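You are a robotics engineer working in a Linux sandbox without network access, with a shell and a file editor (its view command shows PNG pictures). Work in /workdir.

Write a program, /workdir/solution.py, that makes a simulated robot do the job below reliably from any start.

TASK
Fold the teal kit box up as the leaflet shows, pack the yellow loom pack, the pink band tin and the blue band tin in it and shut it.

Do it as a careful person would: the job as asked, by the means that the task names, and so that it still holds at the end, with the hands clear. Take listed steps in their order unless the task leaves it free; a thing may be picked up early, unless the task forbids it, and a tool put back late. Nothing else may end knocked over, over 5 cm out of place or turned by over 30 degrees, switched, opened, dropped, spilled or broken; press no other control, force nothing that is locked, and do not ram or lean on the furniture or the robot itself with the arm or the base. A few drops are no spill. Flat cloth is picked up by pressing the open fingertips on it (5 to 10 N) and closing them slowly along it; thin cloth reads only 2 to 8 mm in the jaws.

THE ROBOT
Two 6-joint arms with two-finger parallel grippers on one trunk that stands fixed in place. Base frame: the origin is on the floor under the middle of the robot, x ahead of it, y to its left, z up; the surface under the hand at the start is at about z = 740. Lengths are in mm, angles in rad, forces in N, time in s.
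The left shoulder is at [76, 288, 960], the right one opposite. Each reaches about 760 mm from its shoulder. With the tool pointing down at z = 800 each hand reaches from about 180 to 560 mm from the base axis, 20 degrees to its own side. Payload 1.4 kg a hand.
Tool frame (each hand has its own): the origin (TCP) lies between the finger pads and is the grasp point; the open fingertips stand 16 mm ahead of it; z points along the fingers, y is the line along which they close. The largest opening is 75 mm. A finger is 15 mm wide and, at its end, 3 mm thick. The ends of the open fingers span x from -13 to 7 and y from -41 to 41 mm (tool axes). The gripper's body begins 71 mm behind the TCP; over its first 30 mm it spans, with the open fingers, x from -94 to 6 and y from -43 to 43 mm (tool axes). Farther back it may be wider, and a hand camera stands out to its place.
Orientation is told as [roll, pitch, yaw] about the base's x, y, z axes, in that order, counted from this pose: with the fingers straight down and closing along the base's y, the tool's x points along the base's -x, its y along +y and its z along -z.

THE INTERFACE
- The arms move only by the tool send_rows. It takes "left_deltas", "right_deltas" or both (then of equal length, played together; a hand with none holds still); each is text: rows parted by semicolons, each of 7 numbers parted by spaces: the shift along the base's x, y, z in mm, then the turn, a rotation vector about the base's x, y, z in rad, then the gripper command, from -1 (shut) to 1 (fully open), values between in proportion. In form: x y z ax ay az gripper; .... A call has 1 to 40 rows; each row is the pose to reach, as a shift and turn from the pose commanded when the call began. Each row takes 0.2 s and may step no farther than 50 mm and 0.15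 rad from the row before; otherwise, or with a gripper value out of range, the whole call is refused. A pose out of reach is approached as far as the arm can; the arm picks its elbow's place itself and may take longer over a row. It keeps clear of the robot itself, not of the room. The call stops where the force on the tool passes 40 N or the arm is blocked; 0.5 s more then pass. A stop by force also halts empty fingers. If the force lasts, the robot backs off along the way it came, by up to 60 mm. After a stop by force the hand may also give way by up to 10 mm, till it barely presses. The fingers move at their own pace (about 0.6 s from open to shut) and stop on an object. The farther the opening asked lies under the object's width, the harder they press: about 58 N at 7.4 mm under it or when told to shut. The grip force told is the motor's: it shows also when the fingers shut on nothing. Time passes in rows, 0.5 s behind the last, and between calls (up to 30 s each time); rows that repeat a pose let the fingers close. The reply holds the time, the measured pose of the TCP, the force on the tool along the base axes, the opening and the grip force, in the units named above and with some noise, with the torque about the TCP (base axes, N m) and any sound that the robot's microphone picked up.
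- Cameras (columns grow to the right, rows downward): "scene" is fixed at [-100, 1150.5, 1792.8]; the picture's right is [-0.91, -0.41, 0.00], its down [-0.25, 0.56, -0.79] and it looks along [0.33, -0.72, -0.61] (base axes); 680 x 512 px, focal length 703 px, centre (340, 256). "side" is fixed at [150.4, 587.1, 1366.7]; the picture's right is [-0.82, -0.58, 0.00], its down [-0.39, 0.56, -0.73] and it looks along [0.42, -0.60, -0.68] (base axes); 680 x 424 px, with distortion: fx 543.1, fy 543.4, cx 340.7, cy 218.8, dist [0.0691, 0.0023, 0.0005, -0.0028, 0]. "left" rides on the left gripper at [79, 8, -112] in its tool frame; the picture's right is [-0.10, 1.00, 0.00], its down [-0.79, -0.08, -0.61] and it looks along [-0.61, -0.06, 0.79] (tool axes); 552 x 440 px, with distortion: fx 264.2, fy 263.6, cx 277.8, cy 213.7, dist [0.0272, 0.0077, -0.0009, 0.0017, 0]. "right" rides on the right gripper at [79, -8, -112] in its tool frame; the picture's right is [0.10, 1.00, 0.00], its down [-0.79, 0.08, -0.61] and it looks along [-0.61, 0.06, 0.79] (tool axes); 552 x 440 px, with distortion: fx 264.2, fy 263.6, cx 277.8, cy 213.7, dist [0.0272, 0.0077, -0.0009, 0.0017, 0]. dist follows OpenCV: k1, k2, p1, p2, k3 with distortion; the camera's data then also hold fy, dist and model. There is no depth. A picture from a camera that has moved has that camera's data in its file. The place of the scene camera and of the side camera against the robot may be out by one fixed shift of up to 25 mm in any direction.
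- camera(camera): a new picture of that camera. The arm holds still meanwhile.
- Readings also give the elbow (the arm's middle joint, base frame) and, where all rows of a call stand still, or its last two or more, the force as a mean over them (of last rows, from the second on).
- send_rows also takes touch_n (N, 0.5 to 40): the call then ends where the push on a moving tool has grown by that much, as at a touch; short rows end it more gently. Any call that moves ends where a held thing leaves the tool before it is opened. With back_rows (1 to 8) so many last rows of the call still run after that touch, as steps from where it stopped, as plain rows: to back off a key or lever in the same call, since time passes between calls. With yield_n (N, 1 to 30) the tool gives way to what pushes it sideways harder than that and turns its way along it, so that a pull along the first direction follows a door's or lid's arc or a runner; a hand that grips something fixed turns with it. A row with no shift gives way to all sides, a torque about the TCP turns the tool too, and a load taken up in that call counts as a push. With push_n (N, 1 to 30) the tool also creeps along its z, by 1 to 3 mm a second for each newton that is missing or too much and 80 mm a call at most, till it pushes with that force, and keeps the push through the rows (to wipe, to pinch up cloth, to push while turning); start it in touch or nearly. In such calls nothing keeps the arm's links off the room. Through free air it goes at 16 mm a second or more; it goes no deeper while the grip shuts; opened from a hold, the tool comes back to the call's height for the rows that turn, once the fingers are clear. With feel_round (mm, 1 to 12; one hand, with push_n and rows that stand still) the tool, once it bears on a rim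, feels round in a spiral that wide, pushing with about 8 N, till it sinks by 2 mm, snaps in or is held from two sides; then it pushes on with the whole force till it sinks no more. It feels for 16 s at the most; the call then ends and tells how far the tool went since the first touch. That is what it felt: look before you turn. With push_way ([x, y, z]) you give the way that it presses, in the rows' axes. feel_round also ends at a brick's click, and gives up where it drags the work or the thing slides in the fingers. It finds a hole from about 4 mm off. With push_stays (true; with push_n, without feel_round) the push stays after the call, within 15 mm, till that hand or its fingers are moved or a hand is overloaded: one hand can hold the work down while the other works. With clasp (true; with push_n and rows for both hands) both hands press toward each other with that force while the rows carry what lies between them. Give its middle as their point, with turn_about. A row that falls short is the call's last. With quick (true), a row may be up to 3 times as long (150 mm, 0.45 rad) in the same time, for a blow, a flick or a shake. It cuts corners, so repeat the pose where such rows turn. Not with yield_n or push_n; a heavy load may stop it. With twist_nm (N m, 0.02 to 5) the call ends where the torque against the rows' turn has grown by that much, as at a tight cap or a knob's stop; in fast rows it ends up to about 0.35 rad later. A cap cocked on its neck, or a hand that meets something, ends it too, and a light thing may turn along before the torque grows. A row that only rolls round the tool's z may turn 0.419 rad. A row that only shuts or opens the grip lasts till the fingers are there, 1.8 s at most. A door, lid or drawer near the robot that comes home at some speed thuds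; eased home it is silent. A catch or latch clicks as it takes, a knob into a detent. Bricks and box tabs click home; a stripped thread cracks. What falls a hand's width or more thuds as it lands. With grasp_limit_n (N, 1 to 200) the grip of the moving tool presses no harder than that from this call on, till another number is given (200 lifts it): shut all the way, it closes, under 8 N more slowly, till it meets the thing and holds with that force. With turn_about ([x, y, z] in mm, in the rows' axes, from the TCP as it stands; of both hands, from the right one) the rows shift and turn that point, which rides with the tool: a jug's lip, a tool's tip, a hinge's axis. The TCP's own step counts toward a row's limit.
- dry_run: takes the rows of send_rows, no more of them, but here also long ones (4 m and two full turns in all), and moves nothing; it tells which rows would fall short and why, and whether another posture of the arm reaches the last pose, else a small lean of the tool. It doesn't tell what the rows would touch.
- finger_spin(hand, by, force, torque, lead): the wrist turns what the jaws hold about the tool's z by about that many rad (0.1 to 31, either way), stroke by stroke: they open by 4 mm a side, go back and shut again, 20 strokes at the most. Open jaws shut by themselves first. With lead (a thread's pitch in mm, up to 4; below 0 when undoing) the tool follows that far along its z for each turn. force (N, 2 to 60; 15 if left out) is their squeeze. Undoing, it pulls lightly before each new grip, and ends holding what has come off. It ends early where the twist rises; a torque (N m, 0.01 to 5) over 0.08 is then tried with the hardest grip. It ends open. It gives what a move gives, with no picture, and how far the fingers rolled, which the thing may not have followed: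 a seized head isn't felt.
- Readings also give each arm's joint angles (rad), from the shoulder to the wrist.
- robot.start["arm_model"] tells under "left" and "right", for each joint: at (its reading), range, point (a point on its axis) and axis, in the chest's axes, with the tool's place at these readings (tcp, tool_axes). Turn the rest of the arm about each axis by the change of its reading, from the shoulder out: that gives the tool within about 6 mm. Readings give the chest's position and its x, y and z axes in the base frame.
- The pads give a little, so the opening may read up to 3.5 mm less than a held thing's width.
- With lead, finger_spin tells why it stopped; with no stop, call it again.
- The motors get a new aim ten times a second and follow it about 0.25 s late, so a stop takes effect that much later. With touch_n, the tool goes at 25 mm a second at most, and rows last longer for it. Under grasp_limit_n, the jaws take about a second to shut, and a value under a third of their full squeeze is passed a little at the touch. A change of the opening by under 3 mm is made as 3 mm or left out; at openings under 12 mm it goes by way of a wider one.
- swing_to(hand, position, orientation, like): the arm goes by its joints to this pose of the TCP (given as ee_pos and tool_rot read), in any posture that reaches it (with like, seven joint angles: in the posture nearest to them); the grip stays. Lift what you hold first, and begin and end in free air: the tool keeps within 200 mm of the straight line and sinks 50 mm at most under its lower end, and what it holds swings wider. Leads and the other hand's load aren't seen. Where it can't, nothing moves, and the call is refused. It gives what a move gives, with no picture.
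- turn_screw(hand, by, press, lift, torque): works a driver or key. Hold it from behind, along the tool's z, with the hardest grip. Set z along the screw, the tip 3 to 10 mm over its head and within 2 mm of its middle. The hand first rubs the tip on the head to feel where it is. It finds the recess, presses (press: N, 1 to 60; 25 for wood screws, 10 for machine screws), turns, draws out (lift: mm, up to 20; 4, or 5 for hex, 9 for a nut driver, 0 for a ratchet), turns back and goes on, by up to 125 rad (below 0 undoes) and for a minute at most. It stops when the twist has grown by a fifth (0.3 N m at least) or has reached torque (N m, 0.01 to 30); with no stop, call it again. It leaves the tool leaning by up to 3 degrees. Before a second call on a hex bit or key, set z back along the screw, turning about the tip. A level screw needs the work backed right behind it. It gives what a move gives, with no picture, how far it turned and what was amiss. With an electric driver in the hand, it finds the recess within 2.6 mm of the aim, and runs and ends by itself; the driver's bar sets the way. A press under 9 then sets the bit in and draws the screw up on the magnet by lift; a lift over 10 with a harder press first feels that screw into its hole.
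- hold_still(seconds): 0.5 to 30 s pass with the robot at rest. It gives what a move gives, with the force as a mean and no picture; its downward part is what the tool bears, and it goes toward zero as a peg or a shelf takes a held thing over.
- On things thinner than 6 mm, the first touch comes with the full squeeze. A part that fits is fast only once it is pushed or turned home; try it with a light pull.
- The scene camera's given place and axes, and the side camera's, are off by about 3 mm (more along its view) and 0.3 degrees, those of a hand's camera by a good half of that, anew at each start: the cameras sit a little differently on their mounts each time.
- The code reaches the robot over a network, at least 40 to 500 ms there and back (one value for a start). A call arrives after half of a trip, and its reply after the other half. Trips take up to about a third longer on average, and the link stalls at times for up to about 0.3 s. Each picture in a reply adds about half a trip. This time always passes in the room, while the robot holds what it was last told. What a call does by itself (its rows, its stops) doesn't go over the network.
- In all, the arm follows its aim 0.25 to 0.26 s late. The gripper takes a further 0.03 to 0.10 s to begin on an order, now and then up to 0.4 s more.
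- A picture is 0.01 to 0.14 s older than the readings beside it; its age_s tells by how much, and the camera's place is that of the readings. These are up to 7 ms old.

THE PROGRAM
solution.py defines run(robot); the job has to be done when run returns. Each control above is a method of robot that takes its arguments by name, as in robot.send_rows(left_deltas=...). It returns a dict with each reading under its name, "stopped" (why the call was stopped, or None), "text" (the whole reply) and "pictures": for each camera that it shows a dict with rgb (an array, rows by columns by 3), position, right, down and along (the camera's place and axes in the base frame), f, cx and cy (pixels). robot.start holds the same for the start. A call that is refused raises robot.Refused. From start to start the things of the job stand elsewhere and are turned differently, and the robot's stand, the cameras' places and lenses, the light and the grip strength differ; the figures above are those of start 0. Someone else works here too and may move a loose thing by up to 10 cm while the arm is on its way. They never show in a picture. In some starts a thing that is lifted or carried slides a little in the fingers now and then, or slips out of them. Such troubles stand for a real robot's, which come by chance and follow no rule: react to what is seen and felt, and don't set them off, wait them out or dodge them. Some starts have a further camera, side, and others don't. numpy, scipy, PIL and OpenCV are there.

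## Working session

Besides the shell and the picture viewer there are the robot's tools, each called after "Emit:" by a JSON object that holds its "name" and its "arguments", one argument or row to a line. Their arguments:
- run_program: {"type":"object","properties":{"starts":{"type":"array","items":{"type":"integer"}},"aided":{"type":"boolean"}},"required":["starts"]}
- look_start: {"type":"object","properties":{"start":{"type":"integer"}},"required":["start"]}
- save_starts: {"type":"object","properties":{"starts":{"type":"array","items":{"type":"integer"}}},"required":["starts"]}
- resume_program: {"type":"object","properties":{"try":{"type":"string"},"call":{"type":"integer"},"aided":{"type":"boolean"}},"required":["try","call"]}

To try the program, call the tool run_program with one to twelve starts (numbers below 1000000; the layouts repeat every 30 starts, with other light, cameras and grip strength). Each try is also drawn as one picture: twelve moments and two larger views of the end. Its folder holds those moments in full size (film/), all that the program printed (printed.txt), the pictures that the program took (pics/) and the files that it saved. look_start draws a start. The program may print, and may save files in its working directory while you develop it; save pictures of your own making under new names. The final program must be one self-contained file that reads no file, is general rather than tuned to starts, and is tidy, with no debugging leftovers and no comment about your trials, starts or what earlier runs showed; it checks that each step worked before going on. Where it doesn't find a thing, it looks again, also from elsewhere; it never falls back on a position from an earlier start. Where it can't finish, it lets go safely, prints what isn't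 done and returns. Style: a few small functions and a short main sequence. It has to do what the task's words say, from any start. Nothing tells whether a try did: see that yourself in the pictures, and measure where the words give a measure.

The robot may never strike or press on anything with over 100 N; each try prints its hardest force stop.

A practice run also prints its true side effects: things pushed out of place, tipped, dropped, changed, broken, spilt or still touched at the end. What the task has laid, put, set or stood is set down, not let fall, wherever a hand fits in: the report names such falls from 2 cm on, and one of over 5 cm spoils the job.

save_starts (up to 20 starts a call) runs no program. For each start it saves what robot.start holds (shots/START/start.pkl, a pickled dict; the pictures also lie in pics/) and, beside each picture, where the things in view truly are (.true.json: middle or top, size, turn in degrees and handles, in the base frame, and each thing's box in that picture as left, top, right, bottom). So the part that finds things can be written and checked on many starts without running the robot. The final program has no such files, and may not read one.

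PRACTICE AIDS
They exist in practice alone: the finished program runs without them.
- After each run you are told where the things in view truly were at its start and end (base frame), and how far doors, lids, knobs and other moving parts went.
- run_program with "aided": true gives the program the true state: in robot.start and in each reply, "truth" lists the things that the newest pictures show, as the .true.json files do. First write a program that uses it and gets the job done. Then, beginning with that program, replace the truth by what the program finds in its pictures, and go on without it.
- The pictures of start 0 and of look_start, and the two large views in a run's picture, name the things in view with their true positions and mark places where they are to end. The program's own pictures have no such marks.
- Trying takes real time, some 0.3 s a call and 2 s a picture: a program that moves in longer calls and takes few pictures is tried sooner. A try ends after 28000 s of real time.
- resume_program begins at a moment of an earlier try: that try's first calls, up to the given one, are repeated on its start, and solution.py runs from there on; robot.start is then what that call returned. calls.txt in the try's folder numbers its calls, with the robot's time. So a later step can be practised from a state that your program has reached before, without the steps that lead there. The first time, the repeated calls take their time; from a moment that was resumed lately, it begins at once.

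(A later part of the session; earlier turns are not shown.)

```bash
cd /workdir && cat src/e_walls.py src/g_lid.py src/h_goods.py
```

```text
# ---------------------------------------------------------------- the front and back walls

def flip(rig, crease, y, length, grip):
    """Raises a flat flap on the left by the grip of one finger pad on its edge, and pinches it.
    The hand is turned so that the pad meets the edge with its lowest corner."""
    turned = hand(yaw=-12, out=4, front=3.5)

    def pad(reach, height):
        return shift(crease + reach, y, height + lowest(turned)) @ turned @ shift(0, 27.5)

    def lead(*keys, step=4):
        """The right hand, which holds the card down, pushes against the left so that the card stays."""
        holding = [(rig.aim(RIGHT), None, (push[0] / 2, 0, -18)) for _, _, push in keys]
        rig.together({LEFT: keys, RIGHT: holding}, step)

    def stroke(force):
        rig.move(LEFT, (pad(length + 10, 12), 55, FREE), step=20, wait=0)
        rig.move(LEFT, pad(length + 9, 1), (pad(length + 8, -1), None, (0, 0, -2)), step=4)
        table = (rig.tip(LEFT) - pad(0, 0))[2, 3]

        def arc(angle, force, under=0):
            across = min(angle / 10, 1.5)
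            push = (-force * cos(angle) - across * sin(angle), 0, across * cos(angle) - force * sin(angle))
            return pad(length * cos(angle), table + length * sin(angle) - under), None, push

        lead((pad(length, table), None, (-2, 0, -2)), (pad(length, table), None, (-force, 0, -2)))
        off = -3 - (rig.tip(LEFT) - pad(length, 0))[0, 3]
        rig.box = rig.box @ shift(off * (abs(off) < 9))
        lead(arc(0, force), arc(15, force), arc(32, force))
        return arc(45, 4, 2), arc(58, 2, 4), arc(72, 1, 9)

    for force in (9, 11):
        rig.move(LEFT, (pad(length + 10, 50), 55, FREE), step=35, wait=0)
        # The first stroke only sets the edge off the table, so that the second takes it higher on the pad.
        stroke(force)
        lead((pad(length, 22), None, FREE), step=12)
        lead(*stroke(force - 2), step=5)
        lead((shift(-15) @ grip, None, FREE), (grip, 4, FREE), (grip, 0, FREE), (grip, 0, FREE), step=7)
        if 0.5 < rig.arms[LEFT].opening < 3:
            return
    raise Trouble("a flap did not come off the table")


def drop_flap(rig):
    aim = rig.aim(LEFT)
    rig.move(LEFT, (aim, None, FREE), (shift(14) @ aim, 50), back(shift(25) @ aim, 45), wait=0)


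def start_back_wall(rig, goal):
    """Lifts the lid by a wing, takes the box to `goal` and there bends the back wall half way up."""
    grip = hand(77.2, 158, 20, 0, 6, 0)

    def held(wall, lid):
        return shift(0, 51 + 50 * cos(wall), 50 * sin(wall)) @ rx(lid) @ shift(0, -101) @ grip

    press_on(rig, 58, np.interp(rig.box[:2, 3].sum(), (520, 570), (120, 80)))
    flip(rig, 77.2, 168, 41.3, grip)
    rig.folds["wing", LEFT] = 43
    lift_off(rig, RIGHT)
    stand_aside(rig, RIGHT)
    rig.move(LEFT, *[seen_from(rig, LEFT, blend(rig.box, goal, share ** 2)) @ held(15 * share, 56 * share)
                     for share in np.linspace(0, 1, 8)])
    rig.box = goal @ shift(0, -4)
    press_on(rig, 60, -5)
    rig.move(LEFT, (held(45, 56), None, (0, -0.5, 0.5)), (held(65, 56), None, (0, -1.5, 0.5)), (held(85, 56), None, (0, -2.2, 0)))
    rig.move(LEFT, (held(60, 52), None, FREE), held(38, 42), wait=0)
    drop_flap(rig)
    lift_off(rig, RIGHT)


def start_front_wall(rig):
    """Bends the front wall by its ear, far enough for a finger to get behind its edge."""
    grip, crease = hand(83.3, -77, 22, 0, 6, np.interp(rig.box[0, 3], (385, 415), (8, 14))), shift(0, -51)

    def held(wall):
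        return crease @ rx(-wall) @ inv(crease) @ grip

    rig.move(LEFT, hand(140, -20, 110, 0, 6, 6), step=30, wait=0)
    press_on(rig, 60, -5)
    flip(rig, 83.3, -69, 46.5, grip)
    rig.folds["front ear", LEFT] = 45
    rig.move(LEFT, held(14), held(28), held(46), wait=2)
    rig.move(LEFT, held(22), wait=0)
    drop_flap(rig)
    lift_off(rig, RIGHT)


def fold_back_wall(rig):
    """Pushes the back wall so far over that it springs back to upright. The finger starts behind
    the lid, since it would bend the ear if it came behind the wall while that leans back."""
    def finger(y, z, ahead=0, down=0, out=50):
        return hand(64, y, z, 0, out, 3), 0, (0, -ahead, -down)

    rig.move(LEFT, hand(*READY), step=30, wait=0)
    press_on(rig, 155, 0)
    rig.move(LEFT, (hand(180, 100, 70, 0, 35, 20), 0), hand(150, 112, 14, 0, 39, 16), step=25, wait=0)
    rig.move(LEFT, finger(112, 14), finger(105, 35), finger(85, 55, 0.7), finger(60, 65, 1.2), finger(46, 62, 1.5))
    rig.move(LEFT, finger(48, 42, 2.2), finger(38, 40, 2.6), finger(26, 36, 2.8, 1), finger(18, 28, 2.8, 2.5, 44),
             finger(14, 20, 3.8, 6, 30), finger(11, 13, 4.2, 8, 18), step=8)
    for force in range(9, 30):
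        _, y, z = rig.tip(LEFT)[:3, 3]
        if np.degrees(np.arctan2(z, y - 51)) > 154:
            break
        rig.move(LEFT, finger(11, 13, min(3 + force / 7, 5), force, 18))
    rig.move(LEFT, finger(14, 20, 3, 6, 25), finger(16, 28, 1, 2, 40), finger(30, 38), finger(50, 42), finger(72, 40),
             hand(160, 85, 45, 0, 38, 17), wait=0)
    rig.move(LEFT, hand(190, 70, 70, 0, 35, 20), hand(*READY), step=25, wait=0)
    lift_off(rig, RIGHT)
    rig.folds.update({("wing", LEFT): 35, ("front ear", LEFT): 38, ("back ear", LEFT): -20, ("back ear", RIGHT): -20})


def raise_front_wall(rig):
    """Pushes the front wall upright with one finger and takes the box by it."""
    def pad(wall, radius=49, front=16):
        return hand(52, -51 - radius * cos(wall), radius * sin(wall) - 10, 90, 38 + wall / 9, front) @ shift(0, -18)

    def arc(wall, across, along, *more):
        """The pad lifts the edge that it grips; a push along the wall would only slide the box."""
        return pad(wall, *more), None, rx(-wall)[:3, :3] @ (0, along, across)

    rig.move(LEFT, (hand(*READY), 36), step=30, wait=0)
    press(rig, on_card(hand(56, 9, front=42), 44), 44, 15)
    rig.move(LEFT, shift(45, 0, 55) @ pad(15, 62), shift(z=30) @ pad(15, 62), pad(15, 62), step=20, wait=0)
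    sweep = arc(18, 0.5, 2), arc(30, 1.7, 1.5), arc(45, 2.6, 1), arc(60, 2.8, 0.5), arc(72, 2.8, 0), arc(90, 2.6, 0, 44, 5)
    rig.together({LEFT: sweep, RIGHT: [(rig.aim(RIGHT), None, (0, -1.5, -15))] * len(sweep)}, step=7)
    rig.folds["front"] = 90
    clamp(rig, LEFT, hand(52, -51, 36, 90, 48))
    lift_off(rig, RIGHT)


# ---------------------------------------------------------------- the lid

def lid_frame(lid):
    """z runs up the lid from its crease, y out of its outer face; at 0 it is upright, at 90 shut."""
    return shift(0, 51, 50.75) @ rx(lid)


def tuck_frame(lid, tuck):
    return lid_frame(lid) @ shift(0, 0, 99.6) @ rx(tuck)


def turn_wing(rig, side):
    """Pinches a wing that stands out and turns it forward."""
    def held(angle):
        return shift(77.2, 51) @ rz(-angle) @ hand(26, 0, 112, 90, np.interp(angle, (0, 135), (30, 20)))

    start = held(rig.folds.get(("wing", side), 0))
    rig.move(side, (back(start, 70), 45, FREE), start, (start, 0), step=20, wait=2)
    if not 0.5 < rig.arms[side].opening < 3:
        raise Trouble("a wing is not between the fingers")
    rig.move(side, *map(held, (20, 45, 70, 90, 115, 135, 115, 90, 72)), (held(72), 30), back(held(72), 60))
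    rig.folds["wing", side] = 70


def crease_wing(rig, side):
    """Squeezes a wing against the lid, from where it springs back to square; tells whether both were felt."""
    def jaws(x, width, ahead=25):
        return hand(77.2 + x, 51 - ahead + width / 2, 105, 90, 45), width

    rig.move(side, (*jaws(75, 45), FREE), step=25, wait=0)
    rig.move(side, jaws(25, 45), jaws(0, 45), jaws(-12, 45, 22), jaws(-22, 45, 16))
    rig.move(side, jaws(-22, 3, 3.5), step=6, wait=2)
    caught = 3.9 < rig.arms[side].opening < 8
    rig.move(side, jaws(-22, 45), jaws(25, 45), jaws(75, 45), wait=0)
    rig.folds["wing", side] = 92
    return caught


def fold_tuck(rig):
    """Pinches the tuck flap and turns it while it leads the lid back, where that stays open."""
    def held(lid, tuck):
        return tuck_frame(lid, tuck) @ hand(42, 0, 24, 90, 20)

    rig.move(RIGHT, (shift(110) @ held(0, 28), 70, FREE), held(0, 28), (held(0, 28), 0), step=20, wait=2)
    if not 0.5 < rig.arms[RIGHT].opening < 3:
        raise Trouble("the tuck flap is not between the fingers")
    rig.move(RIGHT, *[held(-90 * share, 28 + 112 * share) for share in np.linspace(0, 1, 8)[1:]])
    rig.move(RIGHT, held(-75, 117), held(-60, 95), held(-45, 72), (held(-45, 72), 30), back(held(-45, 72), 50))
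    rig.folds["tuck"] = 70


def behind_lid(lid, width, lean, depth=22, push=FREE, out=42):
    """The right hand astride the lid's end, its rear fingertip on the lid so far under the tuck flap's crease."""
    tip = lid_frame(lid) @ shift(32, 1, 99.6) @ rx(max(lean - lid, 0)) @ shift(0, 0, -depth)
    return shift(*tip[:3, 3]) @ rx(lean) @ hand(0, -width / 2, 0, 90, out), width, push


def squeezing(lid, tuck, push=FREE):
    """The fingertips hold the lid and the tuck flap at these angles."""
    half = (180 - tuck) / 2
    return behind_lid(lid, 47 * sin(half) + 1.5, min(lid - half, 42), 21, push)


def catch_tuck(rig):
    """Pushes the lid forward from where it rests and takes it and the tuck flap between the fingertips.
    The flap is bent before it can meet the hand that holds the box."""
    rest = np.clip(rig.folds["lid"], -48, 20 if rig.holder else 52)

    def push(lid, along=0):
        return rx(lid)[:3, :3] @ (0, -np.interp(lid - rest, (0, 25, 65), (0, 1.4, 2.2)), -along)

    def pushing(lid, width=70):
        lean, depth, out = (np.interp(lid, (-44, -15, 20, 52), values)
                            for values in ((13, 8, -29, -5), (9, 14, 11, 18), (29, 32, 42, 42)))
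        return behind_lid(lid, width, lean, depth, push(lid), out)

    start = shift(0, np.interp(rest, (-44, 0, 52), (18, 12, 6))) @ pushing(rest)[0]
    rig.move(RIGHT, (shift(110, 0, 45) @ start, 70, FREE), back(start, 50), start, step=20)
    lid = max(rest, 20)
    rig.move(RIGHT, *map(pushing, np.linspace(rest, lid, 7)))
    rig.move(RIGHT, pushing(lid, 38), step=6, wait=2)
    for least, tuck, along in ((22, 95, 2), (28, 115, 3), (35, 135, 3)):
        lid = max(rest, least)
        rig.move(RIGHT, squeezing(lid, tuck, push(lid, along if rig.holder else 1)), step=6, wait=2)
    if rig.arms[RIGHT].opening > 25:
        raise Trouble("the tuck flap stands edgewise between the fingers")
    return lid


def shut_lid(rig):
    """Leads the tuck flap behind the front wall; the front finger then rises clear while the rear one presses on.
    The push is steep, since the box is no longer held and would slide."""
    rest, down = rig.folds["lid"], np.array([0, 0, -1.0])
    lid = catch_tuck(rig)
    force = np.interp(rest, (0, 50), (2.8, 1.5))
    rig.move(RIGHT, squeezing(lid, 135, force * (down + (0, -0.25, 0))), wait=0)
    let_go(rig)
    for lid in np.arange(54, 88, 2.5):
        rig.move(RIGHT, squeezing(lid, 135, force * down), step=8)
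        if rig.tip(RIGHT)[2, 3] < 73:
            break
    rig.move(RIGHT, behind_lid(lid + 3, 26, 20, 23, force * down), behind_lid(lid + 7, 34, 0, 25, force * down),
             *[behind_lid(90, 34, -6, 28, force * down) for force in (4, 8)], step=6)
    rig.folds.update(lid=88, tuck=102)
    rig.move(RIGHT, behind_lid(90, 34, -6, 28), shift(z=60) @ behind_lid(90, 34, 10, 28)[0], wait=0)


def press_lid(rig):
    """Presses the lid home near its front edge, once the tuck flap is in."""
    home = on_card(shift(12, -36, 50.75) @ hand(0, 0, 0, 0, 10, 15), 20)
    rig.move(RIGHT, (shift(z=60) @ home, 20, FREE), shift(z=36) @ home, step=30, wait=0)
    rig.move(RIGHT, (shift(z=22) @ home, None, (0, 0, -1.5)), home, (home, None, (0, 0, -10)), step=6)
    if rig.tip(RIGHT)[2, 3] - home[2, 3] > 7:
        raise Trouble("the lid does not go down")
    rig.folds.update(lid=88, tuck=102)
    lift_off(rig, RIGHT)


# ---------------------------------------------------------------- the goods

# For each thing: its hue, its least saturation, its length and width, and from where to where up it is coloured.
GOODS = {"yellow loom pack": (52, 0.25, 70, 34, 0, 20), "pink band tin": (338, 0.16, 42, 42, 13, 19),
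         "blue band tin": (220, 0.24, 42, 42, 13, 19)}
# For each thing: its x in the box, the hand's yaw there, and the least and most that it may lean there.
SLOTS = dict(zip(GOODS, ((0, 0, 5, 33), (-46, 90, 22, 32), (46, 90, 4, 12))))
BOARD = 8.0
CORNER = np.array([150.0, -580.0])


def top_view(view, height):
    """Hue, saturation and brightness at a height over the table, a pixel a mm; the table is white."""
    grey = view.rgb[::4, ::4].reshape(-1, 3) + 1
    grey = grey[(grey.min(1) > 0.7 * grey.max(1)) & (grey.mean(1) > np.median(grey))]
    x, y = np.mgrid[:600, :850] + CORNER[:, None, None]
    pixels = view.project(np.dstack([x, y, np.full_like(x, TABLE + height)])).astype(np.float32)
    flat = cv2.remap(view.rgb / np.median(grey, 0), pixels, None, cv2.INTER_LINEAR)
    return cv2.cvtColor(cv2.GaussianBlur(flat, (0, 0), 1), cv2.COLOR_RGB2HSV)


def find_thing(view, name, support=BOARD - 1):
    """The pose of a thing's underside, y along its length, if the picture shows most of its outline."""
    hue, saturation, length, width, low, high = GOODS[name]
    hsv = top_view(view, support + high)
    off = np.abs((hsv[..., 0] - hue + 180) % 360 - 180)
    mask = np.float32((off < (11 if length > width else 20)) & (hsv[..., 1] > saturation) & (hsv[..., 2] > 0.1))
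    blobs, best = cv2.GaussianBlur(mask, (0, 0), 14), (0.6 if length > width else 0.3, None)
    if length > width:
        rim, turns = np.array(symmetric([(width / 2, -length / 2), (width / 2, length / 2)])), range(0, 180, 3)
    else:
        rim, turns = np.array([(cos(angle), sin(angle)) for angle in range(0, 360, 10)]) * width / 2, [0]
    for _ in range(3):
        peak = cv2.minMaxLoc(blobs)[3]
        cv2.circle(blobs, peak, 55, 0, -1)
        around, middle = cv2.getRectSubPix(mask, (201, 201), peak), CORNER + peak[::-1]
        skirt = (view.pose[:2, 3] - middle) * (high - low) / (view.pose[2, 3] - TABLE - support - low)
        for turn in turns:
            top = rim @ rz(turn)[:2, :2].T + 70
            hull = cv2.convexHull(np.int32(np.vstack([top, top + skirt])[:, ::-1] * 8))
            shape = cv2.fillConvexPoly(np.zeros((141, 141), np.float32), hull, 1, shift=3)
            kernel = cv2.GaussianBlur(shape, (0, 0), 2) - cv2.GaussianBlur(shape, (0, 0), 5)
            _, score, _, at = cv2.minMaxLoc(cv2.matchTemplate(around, kernel / (kernel * shape).sum(), cv2.TM_CCORR))
            if score > best[0]:
                best = score, shift(*(middle + at[::-1] - 30), TABLE + support) @ rz(turn)
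    if DEBUG: print(name[:4], round(best[0], 2), end=' ')
    return best[1]


DEBUG = False


def find_goods(rig, *names):
    """Looks over the table, from one place after another, till all of these are seen."""
    for x, y, yaw, front in ((350, -250, 0, 20), (380, -140, 20, 20), (360, -380, -10, 15), (310, -200, 0, 0),
                             (480, -200, 20, 25), (310, -350, 0, 0), (480, -330, 0, 25), (310, -80, 30, 0)):
        rig.move(RIGHT, (inv(rig.box) @ spot(x, y) @ hand(0, 0, 140, yaw, 0, front), 75, FREE), step=35, wait=2)
        view = rig.view(RIGHT)
        seen = {name: find_thing(view, name) for name in names}
        rig.places.update({name: place for name, place in seen.items() if place is not None})
        names = [name for name in names if seen[name] is None]
        if not names:
            return
    raise Trouble("not found: the " + " and the ".join(names))


def lies_in_box(rig, name):
    """Looks into the box: whether the thing is on its floor."""
    rig.move(RIGHT, (hand(10, 15, 105, 0, 5, 16), 75, FREE), step=30, wait=2)
    view = rig.view(RIGHT)
    locate(rig, view)
    place = find_thing(view, name, CARD)
    if DEBUG and place is not None: print('in box at', (inv(rig.box) @ place)[:2, 3], round(heading(inv(rig.box) @ place)), end=' ')
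    return place is not None and np.all(np.abs((inv(rig.box) @ place)[:2, 3]) < (68, 36))


def grip_on(rig, name, place):
    """The hand's pose on a thing: leaning as it will in the box, with the camera clear of the trunk."""
    arm, (length, width) = rig.arms[RIGHT], GOODS[name][2:4]
    easy = arm.reach(spot(380, -200, -25) @ hand(z=40, front=15), arm.q)
    for lean in sorted(range(-20, 46, 5), key=lambda lean: abs(lean - np.mean(SLOTS[name][2:]))):
        grips = [place @ rz(turn) @ hand(z=4, front=lean) for turn in range(0, 360, 180 if length > width else 15)]
        grips = [grip for grip in grips if apply(grip, [(83, -8, -138), (-44, 0, -250)])[:, 0].min() > 205]
        postures = [(arm.reach(shift(z=62) @ grip, easy, 0.1), arm.reach(grip, easy, 0.1), grip) for grip in grips]
        options = [(norm(q - easy), grip) for above, q, grip in postures if above is not None and q is not None]
        if options:
            return inv(rig.box) @ min(options, key=lambda option: option[0])[1]
    raise Trouble(f"the {name} is out of reach")


def take(rig, name):
    """Goes over a thing, looks again from there till it is where it was thought to be, and grips it gently."""
    width = GOODS[name][3]
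    rig.move(RIGHT, hand(*READY), step=30, wait=0)
    for _ in range(4):
        expected = rig.places[name]
        rig.move(RIGHT, (shift(z=60) @ grip_on(rig, name, expected), width + 28, FREE), step=30, wait=2)
        place = find_thing(rig.view(RIGHT), name)
        if place is None:
            find_goods(rig, name)
        else:
            rig.places[name] = place
        if norm(difference(rig.places[name], expected)[0]) < 15:
            break
    else:
        raise Trouble(f"the {name} does not lie still")
    grip = grip_on(rig, name, rig.places[name])
    rig.move(RIGHT, (shift(z=50) @ grip, width + 28), step=20, wait=0)
    rig.move(RIGHT, shift(z=30) @ grip, grip, shift(z=-5) @ grip, step=8)
    above = rig.tip(RIGHT)[2, 3] - grip[2, 3]
    if above > 12:
        raise Trouble(f"a finger came down on the {name}")
    rig.move(RIGHT, shift(z=above + 1) @ grip, wait=0)
    if not width - 7 < rig.grasp(RIGHT, 10) < width + 4:
        raise Trouble(f"the {name} is not between the fingers")
    rig.load = name
    rig.lifted.add(name)
    rig.move(RIGHT, shift(z=45) @ rig.aim(RIGHT), wait=0)


def set_down(rig, target):
    """Lowers the carried thing till it stands, opens and rises."""
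    rig.move(RIGHT, shift(z=6) @ target, (target, None, (0, 0, -2)), step=7)
    if rig.tip(RIGHT)[2, 3] - target[2, 3] > 12:
        raise Trouble(f"something is in the way of the {rig.load}")
    rig.load = None
    rig.move(RIGHT, (target, rig.arms[RIGHT].opening + 14, FREE), target, target, shift(z=40) @ target, step=20, wait=0)
    rig.move(RIGHT, shift(z=64) @ target, step=20, wait=0, grasp_limit_n=200)


def put(rig, name):
    """Carries the held thing in front of the lid's wing into the box and sets it down."""
    x, yaw, least, most = SLOTS[name]
    lean = np.clip(-np.degrees(np.arcsin(rig.aim(RIGHT)[2, 0])), least, most)
    slot = shift(x, 3) @ rz(yaw) @ hand(z=CARD + 3, front=lean)
    over = shift(0, -15, 82) @ slot
    rig.move(RIGHT, shift(185 - x, -5) @ over, over, step=20, wait=2)
    locate(rig, rig.view(RIGHT))
    rig.move(RIGHT, over, shift(z=66) @ slot, wait=2)
    rig.move(RIGHT, shift(z=30) @ slot, step=7)
    if rig.tip(RIGHT)[2, 3] > 47 or rig.arms[RIGHT].opening < GOODS[name][3] - 7:
        raise Trouble(f"the {name} does not go into the box")
    set_down(rig, slot)
```

```bash
cd /workdir && cat dev/full.py dev/h.py dev/build.py dev/fk.py dev/ed.py; diff <(cat bak/src_141/f_sides.py) src/f_sides.py
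```

```text
import sys;sys.path.insert(0,'/workdir/dev')
from h import *
AFTER.update(raise_side='',pinch_side='scene',lock_side='scene',crease_wing='scene',put='',take='')
lib.DEBUG=not FAKE
@main
def run(robot):
    go(begin(robot))
"""development harness: logging, saved states, kinematic fake"""
import pickle,glob,os,sys,atexit,traceback
import lib
from lib import *
import boxm,body,util,kin
SH={'front':'fw','back':'bw','lid':'l','tuck':'tf'}
for s,c in((-1,'l'),(1,'r')): SH.update({(n,s):c+k for n,k in(('front ear','fe'),('back ear','be'),('wing','lw'),('outer','ow'),('top','wt'),('inner','iw'))})
LONG={v:k for k,v in SH.items()}
class Proxy:
    def __init__(s,robot): s.r=robot;s.start=robot.start;s.Refused=robot.Refused;s.n=0;s.truth={};s.A={};s.note(robot.start)
    def note(s,r):
        s.A={}
        for t in r.get('truth') or []:
            s.truth[t['name']]=t
            if 'now' in t: s.A[''.join(w[0] for w in t['name'][13:].split())]=t['now']
    def __getattr__(s,k):
        def f(**a):
            r=getattr(s.r,k)(**a)
            if k=='dry_run':
                s.n+=1
                if 'fall short' in r['text']: print('   ! dry',r['text'][:250])
                return r
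            s.n+=1;s.last=r
            if k=='camera': s.note(r)
            else:
                for hh in ('left','right'):
                    if hh+'_wrist_force' in r and norm(r[hh+'_wrist_force'])>27: print('   F',s.n,hh,np.array(r[hh+'_wrist_force']))
                odd=[l for l in r['text'].split('\n') if l.strip() and not l.startswith(('left_','right_','chest','clock','left joints','right joints','stops so far'))]
                if odd: print('   !',s.n,' / '.join(odd)[:220])
            return r
        return f
def save(g):
    if not FAKE: pickle.dump(({k:v for k,v in vars(g).items() if k!='robot'},g.robot.n,g.robot.truth),open(f'st{g.robot.n}.pkl','wb'))
FAKE=bool(os.environ.get('FAKE'))
WATCH={}
class Dev(Rig):
    def together(g,*a,**k):
        save(g);Rig.together(g,*a,**k);save(g)
        f=sys._getframe(1)
        while 'a_core' in f.f_code.co_filename: f=f.f_back
        if not FAKE and f.f_code.co_name in WATCH:
            for s in a[0]: say(g,s,f'{f.f_code.co_name}:{f.f_lineno}')
            if WATCH[f.f_code.co_name]: see(g,*[list(a[0])[0] if c=='own' else c for c in WATCH[f.f_code.co_name].split()])
    def view(g,c):
        save(g);v=Rig.view(g,c);save(g)
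        if not FAKE and c in NAME: pickle.dump((v.pose,g.box,g.folds,g.robot.last.get('truth'),g.robot.last['pictures'],getattr(g,'world',None)),open(f'v{g.robot.n}.pkl','wb'))
        return v
def load(state):
    return pickle.load(open(glob.glob(f'/workdir/runs/{state[0]:03d}*'+(f'start{state[2]}' if len(state)>2 else ''))[0]+f'/st{state[1]}.pkl','rb'))
def begin(robot,state=None):
    p=Proxy(robot)
    if isinstance(state,list): state=min(state,key=lambda st:abs(st[2]%30-robot.n) if FAKE else sum(norm(a.reading[:3,3]-robot.start[a.name+'_ee_pos']) for a in load(st)[0]['arms'].values()))
    if state: g=Dev.__new__(Dev);d,p.n,p.truth=load(state);vars(g).update(d);g.robot=p;[vars(a).setdefault('adrift',False) for a in g.arms.values()]
    else: g=Dev(p)
    if FAKE: robot.attach(g,state)
    return g
def felt(g,s):
    a=g.arms[s];e=(a.solve(a.command,a.q)[0]-a.q)*a.STIFFNESS-a.drift*a.FRICTION;SG=np.array([.4,.6,.7,.06,.06,.05])
    return g.box[:3,:3].T@np.linalg.lstsq(a.levers(a.q)/SG[:,None],e/SG,rcond=None)[0]*(s,1,1)
def say(g,s,msg=''):
    if not FAKE: print(f'[{g.robot.n}]',msg,NAME[s][0],'aim',g.aim(s)[:3,3],'at',g.tip(s)[:3,3],'F',felt(g,s),'w',g.arms[s].opening)
def true_box(g):
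    B=util.boxT(g.robot.truth['teal kit box']);B[2,3]-=1;return B
def anchor(g): g.world=g.box@inv(true_box(g))
def report(g,only=None):
    if FAKE: return
    if 'teal kit box' not in g.robot.truth: return print()
    T=inv(g.box)@getattr(g,'world',np.eye(4))@true_box(g)
    print(f'[{g.robot.n}] box',T[:3,3].round(),round(heading(T)),'tilt',g.robot.truth['teal kit box']['tilt'],' '.join(f'{k}={v:.0f}' for k,v in sorted(g.robot.A.items()) if abs(v)>2.5 and (only is None or k in only.split())))
def see(g,*cs,only=None):
    A={}
    if FAKE: return
    for c in cs or ('side',): g.view(c);A.update(g.robot.A)
    g.robot.A=A;report(g,only)
class Fake:
    class Refused(Exception): pass
    def __init__(s,n):
        n%=30;s.start=util.start(n);s.n=n;s.t=0;s.start['truth']=list(util.truth(n).values());s.g=None
        s.mount={k:inv(kin.read(s.start,k))@View(s.start['pictures'][k]).pose for k in NAME.values()}
        s.K={k:kin.Kin(s.start['arm_model'][k]) for k in NAME.values()};s.worst={}
    def attach(s,g,state):
        _truth['g']=g;s.g=g;s.T={a.name:a.command for a in g.arms.values()};s.q={a.name:a.q for a in g.arms.values()};s.w={a.name:a.width for a in g.arms.values()}
        lib.Arm.lag=lambda *a:0;lib.Arm.learn=lambda a,*b:a.sightings.append(0) or 0
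        for a in g.arms.values(): s.T[a.name]=a.command=a.planned=a.chain(a.goal)[0];s.q[a.name]=a.goal
    def out(s):
        o=dict(stopped=None,text='clock '+os.environ.get('CLICK','click'))
        for h in NAME.values():
            j=np.zeros(7);j[kin.JI]=s.q[h]
            o.update({h+'_ee_pos':s.T[h][:3,3],h+'_tool_rot':Rotation.from_matrix(s.T[h][:3,:3]@kin.R0).as_euler('xyz'),h+'_joint angles':j,h+'_grip_width':max(s.w[h],5.7 if any(f.name in('pinch_side','crease_wing','shut_lid') for f in traceback.extract_stack()) else 1.2)})
        return o
    def send_rows(s,**k):
        g=s.g;R={h:np.array([r.split() for r in k[h+'_deltas'].split(';')],float) for h in NAME.values() if h+'_deltas' in k};C=dict(s.T);m=[999]*5;hit={}
        for i in range(len(next(iter(R.values())))):
            s.t+=.2
            for h in R:
                r=R[h][i];T=pose(r[3:6])@C[h];T[:3,3]=C[h][:3,3]+r[:3];a=g.arms[LEFT if h=='left' else RIGHT]
                assert steps(T,s.T[h],50,.15)==1 and abs(r[6])<=1
                s.T[h]=T;s.q[h]=a.solve(T,s.q[h])[0];s.w[h]=(r[6]+1)*37.5;m[3]=min(m[3],np.degrees(s.K[h].margin(s.q[h]).min()))
                if os.environ.get('HIT'):
                    for kk,d in boxm.near(inv(g.box)@a.tcp(s.q[h]),s.w[h],-a.side,{SH[n]:v for n,v in g.folds.items()},('floor',)).items():
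                        if kk[1][0]!='f' or os.environ['HIT']=='2': hit[(h[0],)+kk]=min(hit.get((h[0],)+kk,99),d)
            S=[body.spheres(s.K[a.name],s.q[a.name]+a.error[:6],s.w[a.name],-a.side) for a in g.arms.values()]
            m[:3]=np.minimum(m[:3],[body.gap(*S),min(map(body.beam,S)),min((a[22:,2]-a[22:,3]).min() for a in S)-740])
            m[4]=min(m[4],body.gap(S[0][48:],S[1]),body.gap(S[0],S[1][50:]))
        s.t+=.7;f=sys._getframe()
        while f and not(f.f_code.co_filename.endswith('.py') and ('/src/' in f.f_code.co_filename and 'a_core' not in f.f_code.co_filename or 'solution' in f.f_code.co_filename or '/tmp/' in f.f_code.co_filename)): f=f.f_back
        where=f'{f.f_code.co_name}:{f.f_lineno}'
        bad=' '.join(f'{n}{v:.0f}' for n,v,l in zip(('arms','beam','table','joint','wrist'),m,(28,33,8,4,68)) if v<l)+''.join(f" {'/'.join(k)}:{d:.0f}" for k,d in hit.items())
        k_=where+'lr'[list(R)[0]=='right']
        if bad and bad not in s.worst.get(k_,''): s.worst[k_]=(s.worst.get(k_,'')+' '+bad).strip()
        return s.out()
    def camera(s,camera):
        g=s.g;p=dict(s.start['pictures'][camera]);v=View(p)
        if camera in s.T:
            a=g.arms[LEFT if camera=='left' else RIGHT];T=s.T[camera]@s.mount[camera];p.update(position=T[:3,3],right=T[:3,0],down=T[:3,1],along=T[:3,2]);v.pose=a.camera(s.q[camera],s.mount[camera])
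        im=np.full(p['rgb'].shape,200,np.uint8);at=v.project(placed(g.box@panel_frames(g.folds),OWNER,SAMPLES[:,0]))
        for i in range(len(PANELS)): cv2.fillPoly(im,[np.int32(at[OWNER==i]*8)],(30,110,115),shift=3)
        p['rgb']=cv2.GaussianBlur(im,(0,0),.7);return dict(pictures={camera:p},text='')
    def swing_to(s,**k): return s.out()
    def hold_still(s,seconds): return s.out()
    def dry_run(s,**k): return dict(text='')
def loc(g,s,*loose):
    n=look(g,s,*[LONG[k] for k in loose])
    if not FAKE: print('locate',n,{k:round(g.folds[LONG[k]]) for k in loose});report(g)
def ymin(g):
    return np.clip(max(t['centre'][1] for k,t in g.robot.truth.items() if k.endswith(('tin','pack')) and not k.startswith('goal'))+272,80,240)
AFTER={};OPT={}
POST=dict(start_back_wall={'back':37},start_front_wall={'front':19},fold_back_wall={'back':88},fold_tuck={'lid':-44},shut_lid={'lid':90})
def _wrap(n):
    f=getattr(lib,n)
    def w(g,*a,**k):
        if not FAKE and n in AFTER: print(f'[{g.robot.n}] >',n,*[x for x in a if isinstance(x,(int,str))])
        r=f(g,*a,**k)
        if not FAKE and n=='locate': print('',{SH[x]:round(g.folds.get(x,0)) for x in a[1:]},end=' ');report(g)
        if not FAKE and n=='look' and hasattr(g,'world') and OPT.get('truthfix'):
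            T=g.world@true_box(g);T=spot(T[0,3],T[1,3],heading(T)+90)
            if steps(T,g.box,6,.06)>1: print('   TRUTHFIX');g.box=T
        if not FAKE and AFTER.get(n): see(g,*AFTER[n].split())
        if FAKE: g.folds.update(POST.get(n,{}))
        if not FAKE: save(g)
        return r
    setattr(lib,n,w);globals()[n]=w
for _n,_f in list(vars(lib).items()):
    if type(_f).__name__=='function' and _f.__code__.co_varnames[:1]==('rig',) and _n not in ('seen_from','grip_on','packing_spot'): _wrap(_n)
if FAKE:
    _truth={}
    def _find(v,k,support=7): t=_truth[k];return shift(*t['centre'][:2],747)@rz(t['yaw']+90) if support>2 else _truth['g'].box
    lib.find_thing=_find
    lib.Rig.grasp=lambda g,s,f:(g.move(s,(g.aim(s),36)),36)[1]
    _init=Fake.__init__
    def _i(s,n): _init(s,n);_truth.update(util.truth(n))
    Fake.__init__=_i

def main(f):
    """prints go to log.txt; only lines printed with out() and the result reach the reply"""
    def run(robot):
        if FAKE: return f(robot)
        import time
        sys.stdout=open('log.txt','w',buffering=1)
        try: f(robot);e=OPT.get('end','finished')
        except Exception as x:
            traceback.print_exc(file=sys.stdout)
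            e=f'{type(x).__name__} {x} '+' '.join(f'{t.name}:{t.lineno}' for t in traceback.extract_tb(x.__traceback__) if ('/src/' in t.filename and 'a_core' not in t.filename) or 'solution' in t.filename)
        sys.stdout.close();sys.stdout=sys.__stdout__;print(e,*[l.strip()[:150] for l in open('log.txt') if l.startswith(('Trying','   at'))],sep='\n')
    return run

def once(g,i):
    """one attempt only"""
    st=STEPS[i];getattr(lib,st[1].__name__)(g,*st[2])
def go(g,first=0,last=99):
    for i,st in enumerate(STEPS):
        if not first<=i<=last: continue
        if not FAKE: print(f'[{g.robot.n}] #{i}')
        if not achieve(g,*st): print('Not done:',st[0]);OPT['end']='NOT DONE '+st[0];break
        if i==0 and not FAKE and 'teal kit box' in g.robot.truth: anchor(g)
    if last==99: finish(g)
"""concatenates src into the final solution.py, without the debugging lines"""
import glob,re,sys
s=''.join(open(f).read() for f in sorted(glob.glob('/workdir/src/[a-y]_*.py')))
s=s.replace('DEBUG = False\n\n\n','')
s=''.join(l for l in s.splitlines(True) if 'DEBUG' not in l)
assert '\n\n\n\n' not in s
open(sys.argv[1] if len(sys.argv)>1 else '/workdir/solution.py','w').write(s)
print(len(s.splitlines()),'lines, longest',max(map(len,s.splitlines())))
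"""python3 dev/fk.py 0,1,2 : kinematic check of solution.py"""
import os,sys,runpy,traceback;os.environ['FAKE']='1';sys.path.insert(0,'/workdir/dev')
from h import *
os.makedirs('/tmp/fk',exist_ok=True);os.chdir('/tmp/fk')
for n in (range(30) if sys.argv[1]=='all' else eval('['+sys.argv[1]+']')):
    r=Fake(n)
    try: runpy.run_path(sys.argv[2] if len(sys.argv)>2 else '/workdir/solution.py')['run'](r);e='ok'
    except Trouble as x: e='FAIL '+str(x)+' '+' '.join(f'{t.name}:{t.lineno}' for t in traceback.extract_tb(x.__traceback__) if ('/src/' in t.filename and 'a_core' not in t.filename) or 'solution' in t.filename)
    print(n,e,round(r.t),'s',*[f'| {k} {v}' for k,v in r.worst.items()],flush=True)
def sub(p,a,b,n=None):
    p=p if '/' in p else '/workdir/src/'+p+'.py';s=open(p).read();assert a in s,(p,a);open(p,'w').write(s.replace(a,b))
96,100c96,101
<     if rig.box[1, 3] > 185:
<         carry(rig, spot(385, 175, 10), side)
<     for lean, force in ((-16, 5), (-24, 13), (-32, 14)):
<         rig.move(side, outer_tip(84, 22, lean, 0, up=-force), step=6, wait=2)
<         if "click" in rig.heard or side == LEFT:
---
>     if rig.box[1, 3] > 175:
>         carry(rig, spot(385, 160, 8), side)
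>     lean = -16
>     rig.move(side, outer_tip(84, 22, lean, 0, up=-5), step=6, wait=2)
>     for farther in (-24, -28, -32) if side == RIGHT else ():
>         if "click" in rig.heard or not rig.attempt(side, outer_tip(84, 22, farther, 0, up=-13.5), step=6, wait=2):
101a103
>         lean = farther
```

```bash
cd /workdir && diff bak/src_141/y_main.py src/y_main.py; cat /tmp/e2.py; ls runs | tail -30
```

```text
24c24,25
<         bring(rig, spot(max(min(x - 8, 325), x - 85), np.clip(y + 20, 0, max(clear, 180)), 9))
---
>         y = np.clip(y + 20, 0, max(clear, 180))
>         bring(rig, spot(max(min(x - 8, 325, 530 - y), x - 85), y, 9))
57a59,62
>     if side == RIGHT:
>         push_back_wall(rig, side, 1.5)
>         leave_back_wall(rig, side)
>     if flat:
60,62d64
<         if side == RIGHT:
<             push_back_wall(rig, side, 1.5)
<             leave_back_wall(rig, side)
import sys;sys.path.insert(0,'/workdir/dev')
from ed import sub
sub('a_core','''    def together(self, keys''','''    def attempt(self, side, *keys, **options):
        """A move that may be out of reach; tells whether it was made."""
        try:
            self.move(side, *keys, **options)
        except Trouble:
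            return False
        return True

    def together(self, keys''')
sub('c_survey','''        target = seen_from(rig, side, arm.base() @ frame) @ hand(x, y, z, *turns)
        if arm.reach(rig.goal(arm, target)[0], arm.q) is None:
            continue
        rig.move(side, (target, 30), step=35, wait=2)
''','''        if not rig.attempt(side, (seen_from(rig, side, arm.base() @ frame) @ hand(x, y, z, *turns), 30), step=35, wait=2):
            continue
''')
sub('g_lid','''    rig.move(side, jaws(25, 45), jaws(-22, 45))
    rig.move(side, jaws(-22, 3, 3.5), step=6, wait=2)
    caught = rig.arms[side].opening > 3.9
    rig.move(side, jaws(-22, 45), jaws(25, 45), jaws(75, 45), wait=0)
''','''    rig.move(side, jaws(25, 45), jaws(0, 45), jaws(-12, 45, 22), jaws(-22, 45, 16))
    rig.move(side, jaws(-22, 3, 3.5), step=6, wait=2)
    caught = 3.9 < rig.arms[side].opening < 8
    rig.move(side, jaws(-22, 45), jaws(25, 45), jaws(75, 45), wait=0)
''')
sub('f_sides','''    if rig.box[1, 3] > 185:
        carry(rig, spot(385, 175, 10), side)
    for lean, force in ((-16, 5), (-24, 13), (-32, 14)):
        rig.move(side, outer_tip(84, 22, lean, 0, up=-force), step=6, wait=2)
        if "click" in rig.heard or side == LEFT:
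            break
''','''    if rig.box[1, 3] > 175:
        carry(rig, spot(385, 160, 8), side)
    lean = -16
    rig.move(side, outer_tip(84, 22, lean, 0, up=-5), step=6, wait=2)
    for farther in (-24, -28, -32) if side == RIGHT else ():
        if "click" in rig.heard or not rig.attempt(side, outer_tip(84, 22, farther, 0, up=-13.5), step=6, wait=2):
            break
        lean = farther
''')
sub('d_hands','''            rig.move(side, (aim, width, FREE), aim, back(aim, 20), shift(z=max(85 - aim[2, 3], 20)) @ back(aim, 45), wait=0)
    for side in NAME:
        if side != rig.holder:
            rig.move(side, hand(*READY), step=25, wait=0)
''','''            rise = shift(z=max(85 - aim[2, 3], 20))
            rig.move(side, (aim, width, FREE), wait=1)
            if not rig.attempt(side, back(aim, 20), rise @ back(aim, 45), wait=0):
                rig.attempt(side, rise @ aim, wait=0)
    for side in NAME:
        if side != rig.holder:
            rig.attempt(side, hand(*READY), step=25, wait=0)
''')
sub('y_main','''        fold_front_ear(rig, side)
        raise_side(rig, side)
    else:
        if side == RIGHT:
            push_back_wall(rig, side, 1.5)
            leave_back_wall(rig, side)
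        raise_side_again(rig, side)
''','''        fold_front_ear(rig, side)
    if side == RIGHT:
        push_back_wall(rig, side, 1.5)
        leave_back_wall(rig, side)
    if flat:
        raise_side(rig, side)
    else:
        raise_side_again(rig, side)
''')
sub('y_main','''        bring(rig, spot(max(min(x - 8, 325), x - 85), np.clip(y + 20, 0, max(clear, 180)), 9))
''','''        y = np.clip(y + 20, 0, max(clear, 180))
        bring(rig, spot(max(min(x - 8, 325, 530 - y), x - 85), y, 9))
''')
137_start95
137_start96
138_start80
139_start34
140_start221
140_start236
141_start241
141_start242
141_start243
141_start244
141_start247
141_start248
141_start249
141_start250
141_start252
141_start257
141_start261
141_start264
142_start270
142_start275
142_start276
142_start283
142_start284
142_start285
142_start286
142_start288
142_start289
142_start291
142_start295
142_start297
```

```bash
cd /workdir && grep -n "" runs/142_start283/log.txt | sed -n 20,75p | cut -c1-230; echo; grep -n "" runs/142_start291/log.txt | tail -45 | cut -c1-230
```

```text
20:   ! dry right hand would fall short: row 1, 2, 3, 4 (row 1: the arm would meet the other arm; short by 5.0 mm and 0.035 rad; no clear posture reaches the last pose from here; it does with the tool turned by [0.14, 0.227, -0.03
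21:Trying to fold and lock the right side: a move would fall short
22:   at make_side:64 pinch_side:99
23:agreeing 203 {'row': 49} [283] box [ 4. -3.  0.] 0 tilt 0 bw=82 fw=89 lbe=-14 lfe=34 llw=39 riw=66
24:agreeing 207 {} [294] box [ 4. -3.  0.] 0 tilt 0 bw=82 fw=89 lbe=-14 lfe=34 llw=39 riw=66
25:[304] > pinch_side 1
26:   ! dry right hand would fall short: row 2, 3, 4 (row 2: the arm would meet the other arm; short by 10.0 mm and 0.07 rad; no clear posture reaches the last pose from here; it does with the tool turned by [0.122, 0.227, -0.035]
27:Trying to fold and lock the right side: a move would fall short
28:   at make_side:64 pinch_side:99
29:agreeing 191 {'row': 93} [324] box [ 1. -4.  1.] -2 tilt 1 bw=86 fw=89 lbe=-14 lfe=34 llw=39 rwt=78
30:agreeing 195 {} [335] box [ 2. -4.  1.] -1 tilt 1 bw=86 fw=89 lbe=-14 lfe=34 llw=39 rwt=78
31:[345] > pinch_side 1
32:   ! 351 heard: click
33:[354] box [-2. -4.  4.] 0 tilt 2 fw=90 lfe=34 llw=39 rbe=89 rfe=89 riw=93 row=89 rwt=86
34:[354] > lock_side 1
35:[363] box [-3. -5.  0.] -1 tilt 0 bw=88 fw=90 lbe=-14 lfe=34 llw=39 rwt=88
36:[363] #6
37:agreeing 290 {} [370] box [ 1. -1.  0.] -1 tilt 0 lfe=34 llw=39 rfe=89 riw=91 rwt=88
38:agreeing 298 {} [383] box [ 0. -0.  0.] 0 tilt 0 bw=89 fw=90 llw=39 rbe=89 rfe=89 riw=91 row=89 rwt=88
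39:agreeing 257 {'lbe': 76} [396] box [ 1. -0.  0.] 0 tilt 0 bw=88 fw=90 l=-3 llw=59 rbe=89 rfe=89 riw=91 row=89 rwt=88
40:[402] > raise_side -1
41:[414] > pinch_side -1
42:   ! 420 heard: click
43:[423] box [2. 1. 0.] 0 tilt 0 fw=90 lbe=89 lfe=89 liw=87 llw=83 low=90 lwt=92 rfe=89 riw=91 row=89 rwt=88
44:[423] > lock_side -1
45:[432] box [2. 1. 0.] 0 tilt 0 bw=89 fw=90 l=-3 llw=83 lwt=92 rbe=89 rfe=89 riw=91 row=89 rwt=88
46:[432] #7
47:[432] > crease_wing -1
48:[441] box [2. 1. 0.] 0 tilt 0 bw=90 fw=90 lbe=89 llw=93 lwt=92 rbe=89 rfe=89 riw=91 row=90 rwt=88
49:[441] #8
50:agreeing 393 {} [448] box [ 1. -1.  0.] 0 tilt 0 lfe=89 llw=93 lwt=92 rfe=89 riw=91 row=90 rwt=88
51:[464] > crease_wing 1
52:[473] box [-2. -5.  0.] 0 tilt 0 bw=89 fw=90 lbe=89 lfe=89 liw=87 llw=93 low=89 lwt=92 rbe=89 rlw=97 rwt=88
53:[473] #9
54:agreeing 300 {'l': -46} [486] box [ 2. -1.  0.] 0 tilt 0 bw=89 fw=90 l=-44 lwt=92 rbe=89 rfe=89 riw=91 rlw=97 row=89 rwt=88 tf=71
55:[486] #10
56:agreeing 286 {} [489] box [ 2. -1.  0.] 0 tilt 0 bw=89 fw=90 l=-44 lwt=92 rbe=89 rfe=89 riw=91 rlw=97 row=89 rwt=88 tf=71
57:[489] > take yellow loom pack
58:yell 0.95 [506] > put yellow loom pack
59:agreeing 238 {} [509] box [ 2. -0.  0.] 0 tilt 0 bw=89 fw=90 l=-44 lfe=89 liw=87 low=89 lwt=92 rfe=89 riw=91 row=89 rwt=88
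60:agreeing 176 {} [522] box [ 1. -2.  0.] 0 tilt 0 bw=89 fw=90 l=-44 llw=93 lwt=92 rbe=89 riw=91 rlw=97 row=89 rwt=88 tf=71
61:yell 0.87 in box at [-0.5 -1.9] -178 [522] #11
62:agreeing 284 {} [525] box [ 2. -1.  0.] 0 tilt 0 bw=89 fw=90 l=-44 lwt=92 rbe=89 rfe=89 riw=91 rlw=97 row=89 rwt=88 tf=71
63:[525] > take pink band tin
64:pink 0.66 [542] > put pink band tin
65:agreeing 115 {} [545] box [ 2. -1.  0.] 0 tilt 0 bw=89 fw=90 l=-44 lbe=89 lfe=89 liw=87 llw=93 low=89 lwt=92 rwt=88 tf=71
66:agreeing 184 {} [558] box [ 1. -2.  0.] 0 tilt 0 bw=89 fw=90 l=-44 llw=92 lwt=92 rbe=89 riw=91 rlw=97 row=89 rwt=88 tf=71
67:pink 0.74 in box at [-44.6   1. ] 88 [558] #12
68:agreeing 297 {} [561] box [ 1. -1.  0.] 0 tilt 0 bw=89 fw=90 l=-44 llw=92 rbe=89 rfe=89 riw=91 rlw=97 row=89 rwt=88 tf=71
69:[561] > take blue band tin
70:blue 0.66 [578] > put blue band tin
71:agreeing 189 {} [581] box [2. 1. 0.] 0 tilt 0 bw=89 fw=90 l=-44 liw=87 lwt=92 rbe=89 riw=91 rlw=97 row=89 rwt=88 tf=71
72:agreeing 176 {} [594] box [ 3. -0.  0.] -1 tilt 0 bw=89 fw=90 l=-44 llw=92 lwt=92 rbe=89 riw=91 rlw=97 row=89 rwt=88 tf=71
73:blue 0.68 in box at [51.3  3.9] 88 [594] #13
74:agreeing 377 {} [599] box [-0. -1.  0.] -1 tilt 0 lfe=89 liw=87 llw=92 lwt=92 rbe=89 rfe=89 riw=91 rlw=97 row=89 rwt=88
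75:agreeing 245 {} [612] box [2. 0. 0.] 0 tilt 0 bw=89 fw=90 lbe=89 lfe=89 liw=87 llw=92 low=90 lwt=92 rfe=89 rlw=97 rwt=88

23:[361] > pinch_side 1
24:Trying to fold and lock the right side: the right hand cannot reach far enough
25:   at make_side:64 pinch_side:99
26:Trying to fold and lock the right side: the right hand cannot reach far enough
27:   at withdraw:138
28:Trying to fold and lock the right side: the right hand cannot reach far enough
29:   at withdraw:138
30:Trying to fold and lock the right side: the right hand cannot reach far enough
31:   at withdraw:138
32:Not done: fold and lock the right side
33:Traceback (most recent call last):
34:  File "/workdir/dev/h.py", line 160, in run
35:    try: f(robot);e=OPT.get('end','finished')
36:         ~^^^^^^^
37:  File "solution.py", line 7, in run
38:    go(begin(robot))
39:    ~~^^^^^^^^^^^^^^
40:  File "/workdir/dev/h.py", line 176, in go
41:    if last==99: finish(g)
42:                 ~~~~~~^^^
43:  File "/workdir/dev/h.py", line 133, in w
44:    r=f(g,*a,**k)
45:  File "/workdir/src/y_main.py", line 148, in finish
46:    withdraw(rig)
47:    ~~~~~~~~^^^^^
48:  File "/workdir/dev/h.py", line 133, in w
49:    r=f(g,*a,**k)
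50:  File "/workdir/src/d_hands.py", line 138, in withdraw
51:    rig.move(side, (aim, width, FREE), aim, back(aim, 20), shift(z=max(85 - aim[2, 3], 20)) @ back(aim, 45), wait=0)
52:    ~~~~~~~~^^^^^^^^^^^^^^^^^^^^^^^^^^^^^^^^^^^^^^^^^^^^^^^^^^^^^^^^^^^^^^^^^^^^^^^^^^^^^^^^^^^^^^^^^^^^^^^^^^^^^^^^
53:  File "/workdir/src/a_core.py", line 272, in move
54:    self.together({side: keys}, step, wait, **options)
55:    ~~~~~~~~~~~~~^^^^^^^^^^^^^^^^^^^^^^^^^^^^^^^^^^^^^
56:  File "/workdir/dev/h.py", line 38, in together
57:    save(g);Rig.together(g,*a,**k);save(g)
58:            ~~~~~~~~~~~~^^^^^^^^^^
59:  File "/workdir/src/a_core.py", line 278, in together
60:    rows = [row for goals in zip(*keys.values()) for row in leg(arms, map(self.goal, arms, goals), step)]
61:                                                            ~~~^^^^^^^^^^^^^^^^^^^^^^^^^^^^^^^^^^^^^^^^^
62:  File "/workdir/src/a_core.py", line 238, in leg
63:    arm.plan(blend(arm.aim, target, 1 / left), arm.push + (push - arm.push) / left)
64:    ~~~~~~~~^^^^^^^^^^^^^^^^^^^^^^^^^^^^^^^^^^^^^^^^^^^^^^^^^^^^^^^^^^^^^^^^^^^^^^^
65:  File "/workdir/src/a_core.py", line 182, in plan
66:    raise Trouble(f"the {self.name} hand cannot reach far enough")
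67:lib.Trouble: the right hand cannot reach far enough
```

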